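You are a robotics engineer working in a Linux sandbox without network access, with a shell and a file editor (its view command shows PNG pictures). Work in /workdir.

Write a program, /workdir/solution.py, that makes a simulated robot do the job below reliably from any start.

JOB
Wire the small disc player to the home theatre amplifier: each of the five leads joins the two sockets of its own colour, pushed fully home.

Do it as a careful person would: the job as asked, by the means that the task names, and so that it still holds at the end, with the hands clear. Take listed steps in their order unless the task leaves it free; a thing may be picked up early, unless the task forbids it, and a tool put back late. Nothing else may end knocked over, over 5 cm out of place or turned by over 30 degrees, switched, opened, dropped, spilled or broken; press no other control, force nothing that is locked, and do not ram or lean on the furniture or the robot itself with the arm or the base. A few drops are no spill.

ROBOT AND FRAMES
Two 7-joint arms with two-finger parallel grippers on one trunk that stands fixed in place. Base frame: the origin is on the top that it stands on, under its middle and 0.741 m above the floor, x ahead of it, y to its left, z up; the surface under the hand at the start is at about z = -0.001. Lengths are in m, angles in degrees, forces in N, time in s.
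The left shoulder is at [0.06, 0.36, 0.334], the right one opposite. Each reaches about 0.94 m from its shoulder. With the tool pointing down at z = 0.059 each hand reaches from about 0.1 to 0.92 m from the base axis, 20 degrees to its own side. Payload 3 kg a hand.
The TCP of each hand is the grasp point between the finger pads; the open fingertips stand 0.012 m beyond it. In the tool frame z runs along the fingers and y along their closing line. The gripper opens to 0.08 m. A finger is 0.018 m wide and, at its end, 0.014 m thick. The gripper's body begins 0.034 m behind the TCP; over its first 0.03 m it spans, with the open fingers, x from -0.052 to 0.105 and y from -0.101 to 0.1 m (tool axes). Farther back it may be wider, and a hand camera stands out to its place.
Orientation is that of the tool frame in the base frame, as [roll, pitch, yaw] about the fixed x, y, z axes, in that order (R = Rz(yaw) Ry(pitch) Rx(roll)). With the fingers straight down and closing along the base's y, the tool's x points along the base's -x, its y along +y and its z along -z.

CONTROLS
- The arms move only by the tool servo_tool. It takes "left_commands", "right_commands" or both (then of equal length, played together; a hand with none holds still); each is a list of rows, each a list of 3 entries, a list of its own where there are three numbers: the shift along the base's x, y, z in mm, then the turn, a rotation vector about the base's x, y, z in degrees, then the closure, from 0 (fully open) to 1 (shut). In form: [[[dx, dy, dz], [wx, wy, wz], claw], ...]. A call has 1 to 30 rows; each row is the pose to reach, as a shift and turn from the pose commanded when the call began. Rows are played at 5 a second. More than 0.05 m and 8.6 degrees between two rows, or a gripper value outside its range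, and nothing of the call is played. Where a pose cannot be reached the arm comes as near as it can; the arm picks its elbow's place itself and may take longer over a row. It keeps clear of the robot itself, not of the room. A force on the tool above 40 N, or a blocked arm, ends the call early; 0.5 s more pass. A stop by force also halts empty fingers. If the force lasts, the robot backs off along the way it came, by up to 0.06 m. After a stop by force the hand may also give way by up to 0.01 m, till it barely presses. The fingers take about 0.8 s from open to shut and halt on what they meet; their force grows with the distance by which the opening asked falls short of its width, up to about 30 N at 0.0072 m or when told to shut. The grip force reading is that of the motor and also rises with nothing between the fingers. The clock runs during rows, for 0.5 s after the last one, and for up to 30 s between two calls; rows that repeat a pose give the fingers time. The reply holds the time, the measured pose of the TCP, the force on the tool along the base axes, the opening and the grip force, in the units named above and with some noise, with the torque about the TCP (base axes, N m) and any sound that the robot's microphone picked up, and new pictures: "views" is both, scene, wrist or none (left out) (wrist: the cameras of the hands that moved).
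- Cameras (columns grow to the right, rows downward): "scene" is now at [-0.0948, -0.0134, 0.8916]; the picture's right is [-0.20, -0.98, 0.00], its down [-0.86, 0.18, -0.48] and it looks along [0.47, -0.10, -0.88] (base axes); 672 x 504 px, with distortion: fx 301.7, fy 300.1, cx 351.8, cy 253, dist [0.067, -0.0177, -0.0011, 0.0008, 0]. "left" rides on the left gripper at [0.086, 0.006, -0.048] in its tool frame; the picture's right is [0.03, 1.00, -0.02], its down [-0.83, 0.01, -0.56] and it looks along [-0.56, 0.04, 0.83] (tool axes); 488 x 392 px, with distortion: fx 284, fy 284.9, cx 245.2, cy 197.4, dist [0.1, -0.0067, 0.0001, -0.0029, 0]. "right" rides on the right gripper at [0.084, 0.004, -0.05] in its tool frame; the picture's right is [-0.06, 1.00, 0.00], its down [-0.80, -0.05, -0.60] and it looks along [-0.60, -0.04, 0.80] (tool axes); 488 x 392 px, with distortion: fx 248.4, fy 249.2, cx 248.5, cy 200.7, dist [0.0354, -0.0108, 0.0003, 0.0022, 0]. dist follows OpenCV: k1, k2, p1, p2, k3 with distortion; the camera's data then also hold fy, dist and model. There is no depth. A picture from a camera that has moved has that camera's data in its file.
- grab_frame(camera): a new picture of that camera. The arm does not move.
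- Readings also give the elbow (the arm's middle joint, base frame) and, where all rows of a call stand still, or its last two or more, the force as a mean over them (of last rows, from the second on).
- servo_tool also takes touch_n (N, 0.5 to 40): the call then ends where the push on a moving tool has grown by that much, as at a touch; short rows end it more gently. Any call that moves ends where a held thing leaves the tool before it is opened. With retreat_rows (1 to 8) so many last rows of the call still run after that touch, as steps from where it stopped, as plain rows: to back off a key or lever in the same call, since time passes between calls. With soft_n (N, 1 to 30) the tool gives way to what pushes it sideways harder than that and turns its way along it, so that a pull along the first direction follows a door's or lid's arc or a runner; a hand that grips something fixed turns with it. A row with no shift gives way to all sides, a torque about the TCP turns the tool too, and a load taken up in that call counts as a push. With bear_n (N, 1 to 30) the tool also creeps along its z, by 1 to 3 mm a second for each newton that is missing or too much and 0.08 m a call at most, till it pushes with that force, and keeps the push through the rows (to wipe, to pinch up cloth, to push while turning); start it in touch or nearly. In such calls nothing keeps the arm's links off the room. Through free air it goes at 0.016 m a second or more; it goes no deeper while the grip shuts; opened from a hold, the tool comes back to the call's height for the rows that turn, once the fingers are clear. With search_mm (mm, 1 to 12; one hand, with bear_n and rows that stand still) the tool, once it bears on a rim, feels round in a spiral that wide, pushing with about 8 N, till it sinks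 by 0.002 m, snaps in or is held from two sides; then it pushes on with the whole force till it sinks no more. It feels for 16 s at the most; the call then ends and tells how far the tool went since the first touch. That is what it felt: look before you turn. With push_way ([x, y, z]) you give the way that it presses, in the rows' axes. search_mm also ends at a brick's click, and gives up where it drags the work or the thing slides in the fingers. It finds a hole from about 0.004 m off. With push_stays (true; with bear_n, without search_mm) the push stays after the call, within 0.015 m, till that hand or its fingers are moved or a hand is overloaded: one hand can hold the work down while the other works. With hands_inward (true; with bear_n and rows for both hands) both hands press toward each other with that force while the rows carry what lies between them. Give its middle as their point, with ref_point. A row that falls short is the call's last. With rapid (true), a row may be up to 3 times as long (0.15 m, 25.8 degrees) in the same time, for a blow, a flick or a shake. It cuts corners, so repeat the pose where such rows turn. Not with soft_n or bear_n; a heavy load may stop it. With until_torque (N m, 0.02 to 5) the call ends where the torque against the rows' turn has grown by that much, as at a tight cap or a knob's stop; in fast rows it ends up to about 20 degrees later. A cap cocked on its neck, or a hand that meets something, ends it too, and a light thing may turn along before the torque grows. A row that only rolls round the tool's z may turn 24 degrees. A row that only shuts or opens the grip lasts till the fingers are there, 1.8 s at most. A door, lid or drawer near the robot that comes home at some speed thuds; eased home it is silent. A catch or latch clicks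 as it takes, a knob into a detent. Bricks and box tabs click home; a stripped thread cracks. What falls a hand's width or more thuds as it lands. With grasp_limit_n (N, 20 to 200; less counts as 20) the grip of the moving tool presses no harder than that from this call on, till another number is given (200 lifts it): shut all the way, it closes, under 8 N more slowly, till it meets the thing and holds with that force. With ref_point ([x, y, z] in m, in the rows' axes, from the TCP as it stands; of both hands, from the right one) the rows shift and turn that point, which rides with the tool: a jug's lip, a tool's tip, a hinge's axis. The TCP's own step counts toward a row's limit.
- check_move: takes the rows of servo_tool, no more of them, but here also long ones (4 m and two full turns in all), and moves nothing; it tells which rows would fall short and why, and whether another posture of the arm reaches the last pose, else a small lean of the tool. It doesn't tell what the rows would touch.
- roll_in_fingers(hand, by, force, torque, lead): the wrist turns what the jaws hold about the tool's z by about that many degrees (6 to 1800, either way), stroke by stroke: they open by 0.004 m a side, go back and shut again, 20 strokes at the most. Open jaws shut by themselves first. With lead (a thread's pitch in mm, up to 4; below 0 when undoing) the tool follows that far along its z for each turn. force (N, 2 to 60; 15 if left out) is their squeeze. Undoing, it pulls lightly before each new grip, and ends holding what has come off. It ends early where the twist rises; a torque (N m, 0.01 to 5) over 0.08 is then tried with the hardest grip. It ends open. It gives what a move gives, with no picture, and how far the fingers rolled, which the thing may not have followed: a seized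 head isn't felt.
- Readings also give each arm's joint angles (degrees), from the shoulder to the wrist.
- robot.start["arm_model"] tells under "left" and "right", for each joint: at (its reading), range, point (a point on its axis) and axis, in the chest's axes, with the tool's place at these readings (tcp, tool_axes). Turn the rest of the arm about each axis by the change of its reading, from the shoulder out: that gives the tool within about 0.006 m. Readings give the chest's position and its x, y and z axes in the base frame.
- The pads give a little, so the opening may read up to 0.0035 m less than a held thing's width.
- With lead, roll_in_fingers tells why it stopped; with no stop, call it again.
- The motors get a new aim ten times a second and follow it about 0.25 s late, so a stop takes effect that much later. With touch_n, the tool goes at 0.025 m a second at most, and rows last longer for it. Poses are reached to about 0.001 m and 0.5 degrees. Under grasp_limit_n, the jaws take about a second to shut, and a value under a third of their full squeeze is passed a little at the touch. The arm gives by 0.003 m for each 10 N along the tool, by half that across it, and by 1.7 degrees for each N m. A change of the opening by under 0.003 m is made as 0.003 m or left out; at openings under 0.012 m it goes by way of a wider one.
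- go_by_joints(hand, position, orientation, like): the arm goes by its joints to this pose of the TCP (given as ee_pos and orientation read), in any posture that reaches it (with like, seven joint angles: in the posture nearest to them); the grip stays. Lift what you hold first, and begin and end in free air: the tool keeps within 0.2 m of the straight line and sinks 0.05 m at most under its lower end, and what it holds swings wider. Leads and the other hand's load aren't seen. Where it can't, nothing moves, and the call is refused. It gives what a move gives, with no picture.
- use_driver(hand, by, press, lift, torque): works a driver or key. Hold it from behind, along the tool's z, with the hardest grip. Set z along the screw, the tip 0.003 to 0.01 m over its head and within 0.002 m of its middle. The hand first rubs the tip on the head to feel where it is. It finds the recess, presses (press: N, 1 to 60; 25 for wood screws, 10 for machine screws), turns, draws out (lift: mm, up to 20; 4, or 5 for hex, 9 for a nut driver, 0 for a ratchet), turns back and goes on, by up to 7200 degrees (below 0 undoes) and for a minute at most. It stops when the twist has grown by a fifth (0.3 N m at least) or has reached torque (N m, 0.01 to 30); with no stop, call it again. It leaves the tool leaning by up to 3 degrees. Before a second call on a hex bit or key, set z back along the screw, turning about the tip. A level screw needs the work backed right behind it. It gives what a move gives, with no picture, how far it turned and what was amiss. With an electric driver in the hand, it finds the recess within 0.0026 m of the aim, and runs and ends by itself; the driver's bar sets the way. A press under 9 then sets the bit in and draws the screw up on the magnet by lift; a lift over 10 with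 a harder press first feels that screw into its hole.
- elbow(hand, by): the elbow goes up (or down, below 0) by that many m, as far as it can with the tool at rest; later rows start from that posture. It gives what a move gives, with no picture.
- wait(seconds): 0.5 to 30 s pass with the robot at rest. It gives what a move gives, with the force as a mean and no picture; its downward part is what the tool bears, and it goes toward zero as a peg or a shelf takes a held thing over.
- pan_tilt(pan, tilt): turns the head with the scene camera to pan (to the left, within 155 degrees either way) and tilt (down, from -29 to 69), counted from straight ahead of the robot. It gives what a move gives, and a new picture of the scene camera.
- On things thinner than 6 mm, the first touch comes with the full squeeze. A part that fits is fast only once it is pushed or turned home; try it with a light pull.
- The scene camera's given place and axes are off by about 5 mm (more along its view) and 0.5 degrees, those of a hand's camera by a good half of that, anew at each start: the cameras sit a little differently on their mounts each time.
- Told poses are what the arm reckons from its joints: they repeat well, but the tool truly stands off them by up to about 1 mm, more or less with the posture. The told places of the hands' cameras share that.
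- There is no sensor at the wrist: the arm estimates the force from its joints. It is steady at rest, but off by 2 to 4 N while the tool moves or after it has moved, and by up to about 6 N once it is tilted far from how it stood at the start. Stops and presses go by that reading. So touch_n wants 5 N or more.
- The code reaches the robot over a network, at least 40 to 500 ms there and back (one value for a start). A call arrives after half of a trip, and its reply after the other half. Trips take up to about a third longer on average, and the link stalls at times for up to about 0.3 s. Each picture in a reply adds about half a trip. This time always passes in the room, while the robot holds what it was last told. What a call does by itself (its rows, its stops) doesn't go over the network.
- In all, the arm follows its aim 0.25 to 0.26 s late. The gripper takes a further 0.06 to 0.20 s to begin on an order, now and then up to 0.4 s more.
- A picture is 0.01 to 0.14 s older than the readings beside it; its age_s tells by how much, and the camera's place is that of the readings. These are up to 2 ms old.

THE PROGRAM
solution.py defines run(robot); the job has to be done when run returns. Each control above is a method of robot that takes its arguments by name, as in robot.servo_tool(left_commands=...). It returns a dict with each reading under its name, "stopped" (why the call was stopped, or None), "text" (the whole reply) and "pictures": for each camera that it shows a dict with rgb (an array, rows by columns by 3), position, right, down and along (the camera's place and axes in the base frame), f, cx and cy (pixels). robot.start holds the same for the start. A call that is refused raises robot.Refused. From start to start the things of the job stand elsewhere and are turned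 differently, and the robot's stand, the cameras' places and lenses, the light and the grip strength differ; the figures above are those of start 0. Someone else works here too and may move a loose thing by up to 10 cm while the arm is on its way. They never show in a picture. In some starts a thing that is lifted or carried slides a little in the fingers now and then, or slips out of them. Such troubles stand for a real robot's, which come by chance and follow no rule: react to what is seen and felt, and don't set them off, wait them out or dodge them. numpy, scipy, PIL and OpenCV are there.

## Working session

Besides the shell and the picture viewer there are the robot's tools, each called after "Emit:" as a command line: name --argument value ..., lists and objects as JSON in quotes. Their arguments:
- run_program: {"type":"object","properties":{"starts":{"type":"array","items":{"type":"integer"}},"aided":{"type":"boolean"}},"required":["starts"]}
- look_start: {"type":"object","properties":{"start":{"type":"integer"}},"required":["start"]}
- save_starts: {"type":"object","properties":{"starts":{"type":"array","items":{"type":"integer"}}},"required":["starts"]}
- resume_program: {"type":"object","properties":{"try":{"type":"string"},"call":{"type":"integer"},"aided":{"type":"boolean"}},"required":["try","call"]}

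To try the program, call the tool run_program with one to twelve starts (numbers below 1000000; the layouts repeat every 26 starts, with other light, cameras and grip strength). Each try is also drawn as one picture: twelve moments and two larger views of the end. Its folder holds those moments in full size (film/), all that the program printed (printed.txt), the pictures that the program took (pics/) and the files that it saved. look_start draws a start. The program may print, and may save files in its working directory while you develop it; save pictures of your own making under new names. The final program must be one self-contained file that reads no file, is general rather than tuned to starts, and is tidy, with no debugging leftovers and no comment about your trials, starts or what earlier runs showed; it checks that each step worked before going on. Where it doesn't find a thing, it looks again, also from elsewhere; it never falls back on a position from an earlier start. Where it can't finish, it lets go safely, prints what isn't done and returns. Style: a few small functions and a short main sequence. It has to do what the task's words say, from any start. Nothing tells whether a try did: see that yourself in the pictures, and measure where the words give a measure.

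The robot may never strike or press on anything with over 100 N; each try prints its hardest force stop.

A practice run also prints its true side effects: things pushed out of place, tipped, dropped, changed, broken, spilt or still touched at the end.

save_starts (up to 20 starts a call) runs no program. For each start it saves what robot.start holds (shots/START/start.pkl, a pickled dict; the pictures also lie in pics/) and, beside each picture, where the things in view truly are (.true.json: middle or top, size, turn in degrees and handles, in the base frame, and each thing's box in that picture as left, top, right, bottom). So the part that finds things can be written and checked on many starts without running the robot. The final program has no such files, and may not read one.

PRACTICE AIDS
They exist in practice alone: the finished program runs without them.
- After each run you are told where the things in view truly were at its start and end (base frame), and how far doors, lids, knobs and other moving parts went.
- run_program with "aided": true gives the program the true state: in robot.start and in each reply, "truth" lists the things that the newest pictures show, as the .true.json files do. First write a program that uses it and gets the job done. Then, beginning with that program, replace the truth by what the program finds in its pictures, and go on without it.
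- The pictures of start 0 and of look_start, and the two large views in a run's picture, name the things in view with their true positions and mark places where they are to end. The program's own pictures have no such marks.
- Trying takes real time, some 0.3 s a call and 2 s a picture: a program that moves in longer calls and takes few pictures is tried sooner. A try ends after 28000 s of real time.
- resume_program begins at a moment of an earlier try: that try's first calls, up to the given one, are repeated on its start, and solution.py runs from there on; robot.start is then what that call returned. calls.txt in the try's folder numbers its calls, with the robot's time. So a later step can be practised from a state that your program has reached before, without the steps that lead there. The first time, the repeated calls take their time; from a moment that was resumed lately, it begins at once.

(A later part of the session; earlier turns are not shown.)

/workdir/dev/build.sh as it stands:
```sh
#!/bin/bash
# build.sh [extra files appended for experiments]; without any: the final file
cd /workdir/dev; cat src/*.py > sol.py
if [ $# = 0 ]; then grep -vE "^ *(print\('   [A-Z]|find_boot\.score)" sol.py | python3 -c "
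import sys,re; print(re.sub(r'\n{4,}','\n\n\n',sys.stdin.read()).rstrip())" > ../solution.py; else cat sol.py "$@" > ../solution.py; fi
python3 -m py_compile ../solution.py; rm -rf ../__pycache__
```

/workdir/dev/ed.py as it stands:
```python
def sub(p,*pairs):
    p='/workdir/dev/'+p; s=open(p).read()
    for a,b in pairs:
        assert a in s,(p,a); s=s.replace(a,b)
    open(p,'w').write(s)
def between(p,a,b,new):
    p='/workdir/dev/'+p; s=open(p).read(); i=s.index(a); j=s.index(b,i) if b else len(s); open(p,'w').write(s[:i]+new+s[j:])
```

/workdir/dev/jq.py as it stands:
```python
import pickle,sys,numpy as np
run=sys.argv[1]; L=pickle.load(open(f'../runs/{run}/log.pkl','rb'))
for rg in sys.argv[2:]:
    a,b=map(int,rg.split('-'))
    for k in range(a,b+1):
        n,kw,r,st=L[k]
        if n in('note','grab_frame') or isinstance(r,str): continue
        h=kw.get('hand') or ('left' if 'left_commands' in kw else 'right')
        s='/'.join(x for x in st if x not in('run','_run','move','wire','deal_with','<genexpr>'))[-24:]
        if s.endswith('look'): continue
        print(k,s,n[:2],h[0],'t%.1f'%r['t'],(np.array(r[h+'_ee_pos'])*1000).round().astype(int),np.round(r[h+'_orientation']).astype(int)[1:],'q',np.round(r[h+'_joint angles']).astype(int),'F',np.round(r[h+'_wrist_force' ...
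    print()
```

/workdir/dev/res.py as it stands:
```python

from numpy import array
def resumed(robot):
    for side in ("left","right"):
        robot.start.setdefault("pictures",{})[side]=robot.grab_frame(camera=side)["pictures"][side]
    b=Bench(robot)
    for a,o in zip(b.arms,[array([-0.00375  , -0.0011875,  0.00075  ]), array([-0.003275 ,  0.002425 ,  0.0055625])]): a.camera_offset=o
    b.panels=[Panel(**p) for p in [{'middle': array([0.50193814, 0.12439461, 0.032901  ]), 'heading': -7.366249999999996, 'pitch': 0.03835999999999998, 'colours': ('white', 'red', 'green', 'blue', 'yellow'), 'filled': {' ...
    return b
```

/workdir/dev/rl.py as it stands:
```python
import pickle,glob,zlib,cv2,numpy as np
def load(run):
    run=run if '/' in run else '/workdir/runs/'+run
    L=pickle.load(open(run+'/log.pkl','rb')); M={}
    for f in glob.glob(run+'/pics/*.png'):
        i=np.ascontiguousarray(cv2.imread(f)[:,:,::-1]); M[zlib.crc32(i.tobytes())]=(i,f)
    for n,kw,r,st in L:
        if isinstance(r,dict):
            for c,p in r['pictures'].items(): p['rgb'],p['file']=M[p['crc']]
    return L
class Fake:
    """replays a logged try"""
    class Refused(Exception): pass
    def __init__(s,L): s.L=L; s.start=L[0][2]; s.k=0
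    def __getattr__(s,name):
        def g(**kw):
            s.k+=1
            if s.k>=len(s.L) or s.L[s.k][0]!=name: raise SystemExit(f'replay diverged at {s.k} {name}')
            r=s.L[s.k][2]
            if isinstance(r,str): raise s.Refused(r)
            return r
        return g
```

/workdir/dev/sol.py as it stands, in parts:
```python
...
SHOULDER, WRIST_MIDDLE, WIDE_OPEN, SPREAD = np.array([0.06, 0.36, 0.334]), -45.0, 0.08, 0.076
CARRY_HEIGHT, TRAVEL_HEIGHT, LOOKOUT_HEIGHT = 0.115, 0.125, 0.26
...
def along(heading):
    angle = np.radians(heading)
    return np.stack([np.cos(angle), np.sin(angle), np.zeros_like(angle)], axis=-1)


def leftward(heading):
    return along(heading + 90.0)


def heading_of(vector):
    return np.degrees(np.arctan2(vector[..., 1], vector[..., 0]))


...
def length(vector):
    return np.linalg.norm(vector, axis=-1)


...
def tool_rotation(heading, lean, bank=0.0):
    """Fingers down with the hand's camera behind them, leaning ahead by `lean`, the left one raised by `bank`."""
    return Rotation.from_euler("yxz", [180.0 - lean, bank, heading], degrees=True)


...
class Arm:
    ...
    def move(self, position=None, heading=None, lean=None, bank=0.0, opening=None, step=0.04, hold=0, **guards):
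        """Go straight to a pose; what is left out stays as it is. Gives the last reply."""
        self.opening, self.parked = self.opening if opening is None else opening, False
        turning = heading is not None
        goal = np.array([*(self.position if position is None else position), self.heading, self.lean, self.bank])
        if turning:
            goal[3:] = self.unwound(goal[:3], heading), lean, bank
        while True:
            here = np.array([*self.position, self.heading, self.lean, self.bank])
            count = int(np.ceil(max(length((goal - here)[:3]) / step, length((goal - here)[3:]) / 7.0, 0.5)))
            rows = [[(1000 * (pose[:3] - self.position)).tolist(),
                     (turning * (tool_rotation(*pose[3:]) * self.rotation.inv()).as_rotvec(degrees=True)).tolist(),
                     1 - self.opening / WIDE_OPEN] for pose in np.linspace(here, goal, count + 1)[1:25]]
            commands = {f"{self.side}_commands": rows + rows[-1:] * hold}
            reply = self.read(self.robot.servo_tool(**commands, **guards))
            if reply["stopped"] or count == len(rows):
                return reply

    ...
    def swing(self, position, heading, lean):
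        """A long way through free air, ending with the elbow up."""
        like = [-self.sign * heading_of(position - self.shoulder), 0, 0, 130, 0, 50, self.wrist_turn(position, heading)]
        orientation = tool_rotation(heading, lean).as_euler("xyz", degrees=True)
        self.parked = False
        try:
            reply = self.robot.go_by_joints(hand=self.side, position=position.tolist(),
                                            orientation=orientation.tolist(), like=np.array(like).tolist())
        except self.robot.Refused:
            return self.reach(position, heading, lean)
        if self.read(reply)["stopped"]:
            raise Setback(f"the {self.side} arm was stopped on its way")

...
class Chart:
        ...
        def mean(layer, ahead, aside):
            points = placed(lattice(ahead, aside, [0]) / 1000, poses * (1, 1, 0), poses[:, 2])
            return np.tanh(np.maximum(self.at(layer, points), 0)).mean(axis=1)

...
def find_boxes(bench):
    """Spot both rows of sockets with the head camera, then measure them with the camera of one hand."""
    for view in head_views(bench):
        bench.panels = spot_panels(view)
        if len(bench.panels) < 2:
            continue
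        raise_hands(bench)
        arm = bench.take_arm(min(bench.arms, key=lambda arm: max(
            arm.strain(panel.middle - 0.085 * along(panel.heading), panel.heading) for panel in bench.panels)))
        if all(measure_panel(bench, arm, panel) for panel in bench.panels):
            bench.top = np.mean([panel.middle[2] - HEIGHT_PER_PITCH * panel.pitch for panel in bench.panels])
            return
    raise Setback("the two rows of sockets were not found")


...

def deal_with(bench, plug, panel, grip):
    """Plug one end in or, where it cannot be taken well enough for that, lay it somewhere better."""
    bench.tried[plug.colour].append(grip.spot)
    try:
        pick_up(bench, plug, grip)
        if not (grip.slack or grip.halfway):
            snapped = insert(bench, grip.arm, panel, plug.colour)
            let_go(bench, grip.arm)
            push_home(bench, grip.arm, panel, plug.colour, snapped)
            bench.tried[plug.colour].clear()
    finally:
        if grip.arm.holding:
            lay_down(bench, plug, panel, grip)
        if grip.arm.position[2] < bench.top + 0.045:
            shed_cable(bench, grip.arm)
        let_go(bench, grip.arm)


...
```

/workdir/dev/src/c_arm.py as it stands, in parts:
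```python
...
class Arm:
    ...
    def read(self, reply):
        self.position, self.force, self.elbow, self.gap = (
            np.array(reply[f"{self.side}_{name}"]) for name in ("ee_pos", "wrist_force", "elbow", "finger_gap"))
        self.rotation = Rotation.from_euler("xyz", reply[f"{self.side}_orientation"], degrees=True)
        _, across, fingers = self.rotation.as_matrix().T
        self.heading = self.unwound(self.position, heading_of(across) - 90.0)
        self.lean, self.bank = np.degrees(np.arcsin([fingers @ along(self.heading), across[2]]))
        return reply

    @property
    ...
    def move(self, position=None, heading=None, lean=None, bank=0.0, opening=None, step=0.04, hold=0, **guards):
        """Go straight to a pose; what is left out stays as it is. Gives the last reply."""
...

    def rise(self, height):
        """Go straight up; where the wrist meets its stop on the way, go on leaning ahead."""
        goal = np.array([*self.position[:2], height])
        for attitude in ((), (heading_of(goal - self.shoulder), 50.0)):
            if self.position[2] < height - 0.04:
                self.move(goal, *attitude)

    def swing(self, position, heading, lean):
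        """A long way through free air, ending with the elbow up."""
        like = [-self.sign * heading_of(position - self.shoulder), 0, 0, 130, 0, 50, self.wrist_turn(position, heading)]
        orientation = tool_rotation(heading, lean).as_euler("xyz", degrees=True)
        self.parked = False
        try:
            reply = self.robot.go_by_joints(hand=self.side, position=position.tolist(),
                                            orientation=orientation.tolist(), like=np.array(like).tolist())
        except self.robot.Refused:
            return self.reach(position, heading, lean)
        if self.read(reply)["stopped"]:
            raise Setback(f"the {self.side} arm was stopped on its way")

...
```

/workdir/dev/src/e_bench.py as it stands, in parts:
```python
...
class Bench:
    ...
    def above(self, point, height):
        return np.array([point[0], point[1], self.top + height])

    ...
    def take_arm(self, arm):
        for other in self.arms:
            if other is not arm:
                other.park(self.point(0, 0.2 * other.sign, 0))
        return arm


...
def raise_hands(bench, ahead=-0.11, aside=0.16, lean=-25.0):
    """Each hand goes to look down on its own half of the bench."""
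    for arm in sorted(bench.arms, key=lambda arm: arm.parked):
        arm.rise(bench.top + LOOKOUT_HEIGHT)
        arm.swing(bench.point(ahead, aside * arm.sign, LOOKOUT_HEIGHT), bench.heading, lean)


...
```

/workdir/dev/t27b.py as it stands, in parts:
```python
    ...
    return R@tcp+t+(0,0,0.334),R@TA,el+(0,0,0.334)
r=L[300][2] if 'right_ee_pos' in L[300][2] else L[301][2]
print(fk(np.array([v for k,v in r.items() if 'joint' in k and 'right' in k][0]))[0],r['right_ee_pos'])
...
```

```bash
cd /workdir/dev && cat > t42.py <<'E'
import rl,numpy as np,sys,glob,collections
from sol import *
np.set_printoptions(precision=2,suppress=True)
S=[];SH={}
for d in sorted(sum((glob.glob('/workdir/runs/'+p) for p in sys.argv[1:]),[])):
    try: L=rl.load(d.split('/')[-1])
    except Exception: continue
    if len(L)<500: continue
    N=next(x[3] for x in L if x[0]=='note'); P=N['panels']; hd=np.mean([p['heading'] for p in P]); mid=np.mean([p['middle'] for p in P],0)
    sh=SHOULDER*(1,-1,1); SH[int(d.split('start')[1])%26]=int(100*((sh-mid)@leftward(hd)+0.495))
    last=-9
    for k,(n,kw,r,st) in enumerate(L):
        if isinstance(r,dict) and n in('servo_tool','go_by_joints','elbow') and (kw.get('hand')=='right' or 'right_commands' in kw):
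            c=(np.array(r['right_elbow'])-mid)@leftward(hd)+0.495; out=(sh-r['right_elbow'])@leftward(hd); p=np.array(r['right_ee_pos'])
            if (c<0.03 or out>0.10) and 'raise_hands' not in st:
                if k-last>12: print(d[-12:].replace('_start',':'),k,'/'.join([x for x in st if x not in('run','_run','wire','deal_with','<genexpr>','move','look','reach','press','g')][-2:]),'c%.2f out%.2f r%.2f z%.2f'%(c,out,length((p-sh)[:2]),p[2]),np.int32(r['right_joint angles']))
                last=k
print(sorted(SH.items()))
E
python3 t42.py '0[34]*'
```

```text
/031:29 29 pick_up c0.37 out0.13 r0.39 z0.02 [ -16   34   50  149   71  -19 -105]
/031:29 226 insert c0.40 out0.10 r0.45 z0.04 [  0  23   8 149 -40  -5  12]
/031:29 301 pick_up c0.39 out0.12 r0.49 z0.02 [  0  29   7 137  60   0 -70]
/031:29 454 insert c0.39 out0.12 r0.46 z0.10 [-40  13  40 152   1   5 -40]
/031:29 652 pick_up c0.35 out0.15 r0.40 z0.02 [-22  26  26 157  34 -18 -40]
/031:29 821 insert c0.39 out0.11 r0.47 z0.04 [ -6  24  19 147  27  -3 -53]
/031:29 872 pick_up c0.40 out0.10 r0.36 z0.00 [  3  21   0 159   4  -1 -79]
/031:29 897 pick_up c0.38 out0.12 r0.41 z0.02 [  -4   21    0  152    0    6 -138]
/031:29 922 pick_up c0.40 out0.11 r0.45 z0.08 [ -2  13 -11 149 -43   9  82]
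/031:30 79 insert c0.39 out0.10 r0.47 z0.05 [ -1  23  12 148 -17  -4  -8]
/031:30 313 insert/push c0.39 out0.10 r0.48 z0.05 [  0  26  13 141 -62   0  39]
/031:30 339 pick_up c0.36 out0.13 r0.38 z0.01 [ -15   35   48  149 -106   30  118]
/031:30 840 insert c0.39 out0.10 r0.47 z0.11 [-29  12  33 151  -2   5 -26]
/031:30 883 insert c0.39 out0.10 r0.45 z0.11 [-33  12  39 154 -15   3 -12]
/032:41 308 pick_up c0.27 out0.14 r0.36 z0.02 [-37  18   1 159  -6   2  64]
/032:41 330 pick_up c0.27 out0.14 r0.41 z0.02 [-32  21  -3 151  12   7 -47]
/032:41 476 pick_up c0.29 out0.12 r0.40 z0.02 [ -36   23   28  151   53    1 -112]
/032:41 666 let_go c0.31 out0.10 r0.29 z0.12 [ 35 -24 -62 172 -49  28 -55]
/032:41 723 pick_up c0.31 out0.10 r0.33 z0.02 [ -34   16   19  159   43   11 -147]
/032:41 1180 lay_down c0.27 out0.15 r0.41 z0.01 [ 151  -61 -121  145 -104   36   23]
/034:56 141 pick_up c0.40 out0.11 r0.38 z0.01 [  -8   31   42  148 -107   24  117]
/034:56 1076 pick_up c0.39 out0.12 r0.47 z0.03 [ -5  26  13 141  55   2 -89]
/034:56 1177 lay_down c0.40 out0.12 r0.41 z0.01 [ -8  28  30 144 -99  19 119]
/034:56 1247 insert c0.37 out0.15 r0.48 z0.04 [-17  28  26 148   7 -14 -37]
/034:67 31 pick_up c0.31 out0.10 r0.39 z0.01 [ -25   32   39  147 -108   23  118]
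/034:67 667 pick_up c0.28 out0.13 r0.41 z0.02 [ -38   25   32  150   57   -3 -107]
/034:67 724 pick_up c0.27 out0.15 r0.41 z0.02 [-44  27  36 151  47  -8 -88]
/034:67 752 pick_up c0.29 out0.13 r0.40 z0.02 [-37  27  38 153  48  -9 -93]
/034:67 1117 insert c0.30 out0.12 r0.41 z0.10 [-71  14  55 157 -58   4  27]
/034:67 1147 pick_up c0.30 out0.12 r0.36 z0.02 [-33  28  36 163  39 -27 -36]
/034:67 1203 let_go c0.29 out0.13 r0.46 z0.12 [ -46   28   58  132  116  -24 -130]
035:106 469 pick_up c0.29 out0.16 r0.36 z0.01 [ -28   29   34  149 -119   16  110]
035:107 29 pick_up c0.36 out0.14 r0.39 z0.02 [ -18   36   51  149   70  -21 -105]
035:107 159 pick_up c0.37 out0.13 r0.41 z0.02 [  -5   25    4  141 -106    3  112]
035:107 293 insert c0.40 out0.10 r0.45 z0.04 [  2  23   4 148 -47  -7  17]
035:107 349 pick_up c0.39 out0.12 r0.40 z0.08 [-32  11  22 154 -79   5  81]
035:107 601 pick_up c0.40 out0.10 r0.42 z0.05 [ -2  15   0 150   1  13  -9]
035:107 617 pick_up c0.40 out0.11 r0.36 z0.02 [ -2  18   0 159   0   1   1]
035:107 647 pick_up c0.40 out0.11 r0.30 z0.01 [ -11   18   19  162   46    8 -161]
035:107 674 pick_up c0.38 out0.12 r0.32 z0.02 [ -19   15   10  159   22   16 -160]
035:107 715 pick_up c0.37 out0.13 r0.42 z0.02 [ -8  22   0 149   0   7 -23]
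035:107 1365 pick_up c0.39 out0.11 r0.41 z0.02 [ 13  25 -28 150 -17   7 106]
035:108 92 lay_down/flatten c0.39 out0.10 r0.38 z0.02 [ -1  19   2 156 -14   4  59]
035:108 109 pick_up c0.39 out0.11 r0.41 z0.03 [  7  21 -14 147 -76   3 117]
035:108 540 pick_up c0.38 out0.12 r0.48 z0.03 [ -2  27  12 140  53   0 -81]
035:108 705 insert c0.37 out0.12 r0.45 z0.11 [-45  14  47 152 -33   6   0]
035:113 79 survey c0.02 out0.04 r0.34 z0.26 [ 43 -20 -15 149  11  69  35]
035:113 126 survey c0.02 out0.04 r0.34 z0.26 [ 44 -19 -17 148  11  69  35]
035:113 173 survey c0.02 out0.04 r0.34 z0.26 [ 44 -19 -16 148  11  69  35]
035:113 202 survey c0.02 out0.04 r0.34 z0.26 [ 43 -19 -15 148  11  69  35]
035:113 252 survey c0.02 out0.04 r0.34 z0.26 [ 44 -19 -16 148  11  69  35]
035:113 281 survey c0.02 out0.04 r0.34 z0.26 [ 43 -19 -15 148  11  69  35]
035:113 322 survey c0.03 out0.04 r0.34 z0.26 [ 43 -19 -15 148  11  69  35]
035:113 351 survey c0.03 out0.04 r0.34 z0.26 [ 43 -19 -15 148  11  69  35]
035:113 380 survey c0.02 out0.04 r0.34 z0.26 [ 43 -19 -16 148  11  70  35]
035:113 422 survey c0.03 out0.04 r0.34 z0.26 [ 40 -19 -13 148  12  69  34]
035:113 463 survey c0.03 out0.04 r0.34 z0.26 [ 43 -19 -15 148  11  70  34]
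035:113 492 survey c0.02 out0.04 r0.34 z0.26 [ 43 -19 -15 148  11  69  35]
035:113 534 survey c0.03 out0.04 r0.34 z0.26 [ 44 -19 -16 148  11  69  35]
035:113 566 survey c0.02 out0.04 r0.33 z0.26 [ 43 -20 -16 149   9  70  33]
035:113 622 survey c0.02 out0.04 r0.34 z0.26 [ 43 -20 -15 149  11  69  35]
035:113 651 survey c0.02 out0.04 r0.34 z0.26 [ 44 -20 -17 149  11  69  35]
035:113 699 survey c0.02 out0.04 r0.34 z0.26 [ 44 -19 -17 148  11  69  34]
035:113 716 survey c0.02 out0.04 r0.34 z0.26 [ 43 -20 -16 148  11  70  34]
035:113 746 survey c0.02 out0.04 r0.34 z0.26 [ 44 -19 -17 148  10  70  34]
035:113 775 survey c0.02 out0.04 r0.34 z0.26 [ 43 -19 -16 148  11  70  34]
035:113 811 survey c0.02 out0.04 r0.34 z0.26 [ 43 -20 -16 149  11  70  34]
035:113 839 survey c0.02 out0.04 r0.34 z0.26 [ 43 -20 -16 148  11  70  34]
035:113 879 survey c0.02 out0.04 r0.34 z0.26 [ 43 -20 -16 149  10  70  34]
035:113 926 survey c0.02 out0.04 r0.34 z0.26 [ 43 -19 -16 148  11  69  34]
035:115 142 park/swing c0.02 out0.04 r0.53 z0.58 [ 19 -26  -4 141 -35 -11  31]
035:115 171 park/swing c0.02 out0.03 r0.53 z0.58 [ 16 -26  -4 138 -55 -11  50]
035:115 215 park/swing c0.02 out0.03 r0.53 z0.58 [ 15 -25  -3 137 -59 -12  54]
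035:115 308 park/swing c0.02 out0.03 r0.53 z0.58 [ 18 -27  -3 141 -38 -11  34]
035:115 337 park/swing c0.03 out0.03 r0.53 z0.58 [ 14 -25  -3 137 -60 -12  55]
035:115 421 park/swing c0.02 out0.03 r0.53 z0.58 [ 19 -26  -3 141 -35 -11  31]
035:115 449 park/swing c0.02 out0.03 r0.53 z0.58 [ 15 -25  -4 137 -60 -12  55]
035:115 478 park/swing c0.02 out0.03 r0.53 z0.58 [ 16 -25  -4 137 -60 -11  54]
035:115 566 park/swing c0.02 out0.03 r0.53 z0.58 [ 14 -26  -3 138 -54 -12  49]
035:115 637 park/swing c0.02 out0.03 r0.53 z0.58 [ 19 -26  -4 141 -36 -12  31]
044:119 675 pick_up c0.27 out0.14 r0.40 z0.02 [-44  26  35 153  38  -5 -91]
044:120 678 pick_up c0.07 out0.13 r0.34 z0.02 [ -52   24   36  153 -116   16  117]
044:125 323 pick_up c0.20 out0.13 r0.39 z0.02 [ -31   27   22  144 -114    8  103]
046:132 623 pick_up c0.34 out0.10 r0.44 z0.01 [  -3   28   15  139   91   -1 -114]
046:133 30 pick_up c0.39 out0.12 r0.39 z0.02 [-12  32  46 151  65 -17 -97]
046:133 249 insert c0.40 out0.10 r0.45 z0.04 [  2  23   6 149 -42  -6  13]
046:133 481 pick_up c0.31 out0.20 r0.36 z0.02 [-36  36  50 158  54 -29 -67]
046:133 603 pick_up c0.40 out0.11 r0.49 z0.02 [  6  29   2 137  65   0 -71]
046:133 633 pick_up c0.36 out0.14 r0.48 z0.02 [ -8  29  11 140  50  -4 -60]
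046:134 402 pick_up c0.39 out0.10 r0.30 z0.01 [ -1  20   5 159 -80   2 -11]
046:134 578 pick_up c0.38 out0.12 r0.47 z0.03 [ -5  26  14 141  56   2 -90]
046:134 793 insert c0.38 out0.12 r0.49 z0.05 [ -6  24  13 145 -14  -2 -12]
046:139 136 park/swing c0.02 out0.04 r0.53 z0.58 [ 14 -25  -4 138 -56 -12  50]
046:139 256 park/swing c0.03 out0.04 r0.53 z0.58 [ 14 -25  -4 138 -57 -12  52]
046:139 289 park/swing c0.02 out0.04 r0.53 z0.58 [ 14 -25  -4 137 -59 -11  53]
046:139 333 park/swing c0.02 out0.04 r0.53 z0.58 [ 15 -25  -4 137 -57 -11  52]
046:139 366 park/swing c0.03 out0.03 r0.53 z0.58 [ 12 -25  -2 137 -59 -12  54]
046:139 399 park/swing c0.02 out0.04 r0.53 z0.58 [ 14 -25  -4 138 -56 -12  50]
046:139 443 park/swing c0.03 out0.03 r0.53 z0.58 [ 12 -25  -3 137 -61 -12  56]
046:139 476 park/swing c0.03 out0.03 r0.53 z0.58 [ 11 -25  -2 137 -60 -12  55]
046:139 575 park/swing c0.03 out0.03 r0.53 z0.58 [ 12 -25  -3 137 -59 -12  54]
046:139 599 park/swing c0.02 out0.04 r0.53 z0.58 [ 14 -25  -5 137 -58 -11  53]
046:139 656 park/swing c0.03 out0.03 r0.53 z0.58 [ 12 -25  -3 138 -57 -12  52]
046:139 689 park/swing c0.02 out0.04 r0.53 z0.58 [ 14 -25  -5 137 -58 -11  52]
046:139 727 survey c0.03 out0.04 r0.33 z0.26 [ 35 -20  -7 150  14  70  32]
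046:139 770 survey c0.03 out0.03 r0.33 z0.26 [ 35 -20  -7 149  13  70  33]
046:139 800 survey c0.03 out0.04 r0.33 z0.26 [ 36 -20  -8 150  13  70  33]
046:139 833 survey c0.03 out0.03 r0.33 z0.26 [ 34 -20  -6 150  14  70  32]
046:139 889 survey c0.02 out0.04 r0.34 z0.26 [ 43 -20 -15 149  11  70  35]
046:139 931 survey c0.02 out0.04 r0.34 z0.26 [ 43 -20 -16 149  11  70  34]
046:139 978 survey c0.02 out0.04 r0.34 z0.26 [ 43 -20 -16 149  10  69  35]
046:151 319 pick_up c0.20 out0.12 r0.40 z0.02 [ -28   26   19  143 -113    7  104]
[(0, 15), (1, 7), (2, 44), (3, 50), (4, 49), (5, 16), (6, 13), (7, 17), (8, 11), (9, 6), (10, 12), (11, 5), (12, 15), (13, 21), (14, 13), (15, 41), (16, 19), (17, 12), (18, 27), (19, 13), (20, 20), (21, 31), (22, 24), (23, 10), (24, 22), (25, 9)]
```

```bash
cd /workdir/dev && python3 - <<'E'
from ed import *
between('src/c_arm.py','    def rise(self, height):','    def swing(','')
sub('src/c_arm.py',('''        self.lean, self.bank = np.degrees(np.arcsin([fingers @ along(self.heading), across[2]]))
''','''        self.lean, self.bank = np.degrees(np.arcsin([fingers @ along(self.heading), across[2]]))
        self.wrist_flipped = abs(reply[f"{self.side}_joint angles"][4]) > 90
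'''))
sub('src/e_bench.py',('''        arm.rise(bench.top + LOOKOUT_HEIGHT)
''','''        if arm.wrist_flipped and arm.position[2] < bench.top + 0.2:  # it will swing wide, and can rise only leaning
            arm.move(bench.above(arm.position, 0.23), heading_of(arm.position - arm.shoulder), 40.0)
'''))
E
cat > x15.py <<'E'
def run(robot):
    b=resumed(robot)
    raise_hands(b)
    for k,p,h,like in ((0,(0.2565,-0.1366,0.1176),-90.3,[48,36,24,102,160,-28,-187]),(0,(0.263,-0.0101,0.1068),-77.3,[35,21,29,128,160,-20,-181])):
        a=b.take_arm(b.arms[k]); p=np.array(p)
        a.swing(p,h,14.)
        try: a.read(robot.go_by_joints(hand=a.side,position=p.tolist(),orientation=tool_rotation(h,15.).as_euler("xyz",degrees=True).tolist(),like=like))
        except robot.Refused: pass
        a.move(b.above(p,0.125),h,8.0,touch_n=10)
        raise_hands(b)
E
./build.sh res.py x15.py dbg2.py dbg.py
```

```text
(no output)
```

Emit:
resume_program --try "046_start131" --call 20

```text
start 131: the program ran to its end; ended at 69 s after 18 calls; force stops 0; side effects: none; picture: runs/050_start131/film.png
truly, at the start (base frame, m): green signal lead middle [0.333, 0.255, -0.006]; green signal plug middle [0.47, 0.243, -0.003], turned 83.0 degrees; green signal plug middle [0.447, 0.217, -0.003], turned 82.0 degrees; white signal lead middle [0.245, 0.099, -0.005]; white signal plug middle [0.4, 0.136, -0.003], turned 86.0 degrees; white signal plug middle [0.336, 0.016, -0.003], turned 87.0 degrees; yellow signal lead middle [0.309, 0.03, -0.006]; yellow signal plug middle [0.441, 0.026, -0.003], turned 76.0 degrees; yellow signal plug middle [0.427, -0.03, -0.003], turned 76.0 degrees; red signal lead middle [0.242, -0.131, -0.006]; red signal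 plug middle [0.319, -0.033, -0.003], turned 110.0 degrees; red signal plug middle [0.386, -0.116, -0.003], turned 98.0 degrees; blue signal lead middle [0.266, -0.315, -0.006]; blue signal plug middle [0.342, -0.245, -0.003], turned 107.0 degrees; blue signal plug middle [0.394, -0.245, -0.003], turned 143.0 degrees; home theatre amplifier middle [0.549, -0.161, 0.04], turned -102.0 degrees
truly, at the end (base frame, m): green signal lead middle [0.333, 0.255, -0.006]; green signal plug middle [0.47, 0.243, -0.003], turned 83.0 degrees; green signal plug middle [0.447, 0.217, -0.003], turned 82.0 degrees; white signal lead middle [0.245, 0.099, -0.005]; white signal plug middle [0.4, 0.136, -0.003], turned 86.0 degrees; white signal plug middle [0.336, 0.016, -0.003], turned 87.0 degrees; yellow signal lead middle [0.309, 0.03, -0.006]; yellow signal plug middle [0.441, 0.026, -0.003], turned 76.0 degrees; yellow signal plug middle [0.427, -0.03, -0.003], turned 76.0 degrees; red signal lead middle [0.242, -0.131, -0.006]; red signal plug middle [0.319, -0.033, -0.003], turned 110.0 degrees; red signal plug middle [0.386, -0.116, -0.003], turned 98.0 degrees; blue signal lead middle [0.266, -0.315, -0.006]; blue signal plug middle [0.342, -0.245, -0.003], turned 107.0 degrees; blue signal plug middle [0.394, -0.245, -0.003], turned 143.0 degrees; home theatre amplifier middle [0.549, -0.161, 0.04], turned -102.0 degrees
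```

```bash
cd /workdir/dev && python3 jq.py 050_start131 5-20 2>/dev/null | cut -c1-110; grep REFUSED ../runs/050_start131/log.txt
```

```text
5 take_arm/park/swing go r t32.9 [ 552 -165  584] [  75 -158] q [ 14 -26  -4 138 -57 -13  52] F [-2  0 -2] g80
6 swing go l t35.1 [ 257 -137  117] [14 90] q [ 77  16  -7 138  27  14 -45] F [-1  0  0] g80  
7  go l t39.1 [ 257 -136  117] [15 90] q [  41   37   34  104  153  -33 -182] F [ 0 -1  0] g80  
8  se l t39.9 [ 256 -136  117] [14 90] q [  48   36   25  102  164  -33 -191] F [-1  0 -1] g80  
9 raise_hands se l t41.6 [ 256 -136  221] [ 40 112] q [  77    8   -4  125  156   -7 -152] F [ 0  0 -1] g80  
10 raise_hands/swing go l t46.3 [399 167 252] [-25 170] q [ 43  -7 -16 137   6  74  15] F [ 1  0 -1] g80  
11 raise_hands/swing go r t49.2 [ 345 -149  252] [-25 170] q [ 45 -16 -15 147  12  69  34] F [-1  0  2] g80  
12 take_arm/park/swing go r t51.8 [ 552 -164  584] [  75 -158] q [ 14 -26  -4 137 -61 -12  56] F [ 0 -2 -2] g8
13 swing go l t54.2 [263 -10 107] [ 14 103] q [ 74   6  -5 157  44   4 -53] F [-1  0  0] g80  
14  go l t57.8 [262 -10 107] [ 15 103] q [  29   22   37  130  152  -20 -170] F [0 0 0] g80  
15  se l t58.8 [264 -10 118] [  8 103] q [  30   25   38  125  152  -30 -170] F [ 0  0 -1] g80  
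16 raise_hands se l t61.0 [264 -10 198] [ 33 115] q [ -67    4  132  142  164   -9 -167] F [ 0 -1 -1] g80  
17 raise_hands/swing go l t66.0 [400 167 252] [-25 170] q [-138    7  165  136    6   74   15] F [0 0 0] g80  
18 raise_hands/swing go r t68.8 [ 345 -149  252] [-25 170] q [ 44 -16 -15 147  13  69  34] F [-2  0  2] g80  
```

```bash
cd /workdir/dev && ./build.sh dbg2.py dbg.py && python3 t10.py 046_start139:8,9,10,11,13,14 046_start143:10,12,14 2>&1 | tail -3
```

```text
139:8 red 2.6 True left 0 1+0s | 139:9 red 2.6 False left 0 1+0s | 139:10 red 0.6 False left 0.0 1+0s | 139:11 red 5.6 False left 0 1+0s | 139:13 red 3.4 False right 0 1+0s | 139:14 red 9.7 False right 180 1+0s | 143:10 blue 2.9 False left 0 1+0s | 143:12 blue 5.5 False right 0 1+0s | 143:14 blue 4.2 False right 0 1+0s | 
```

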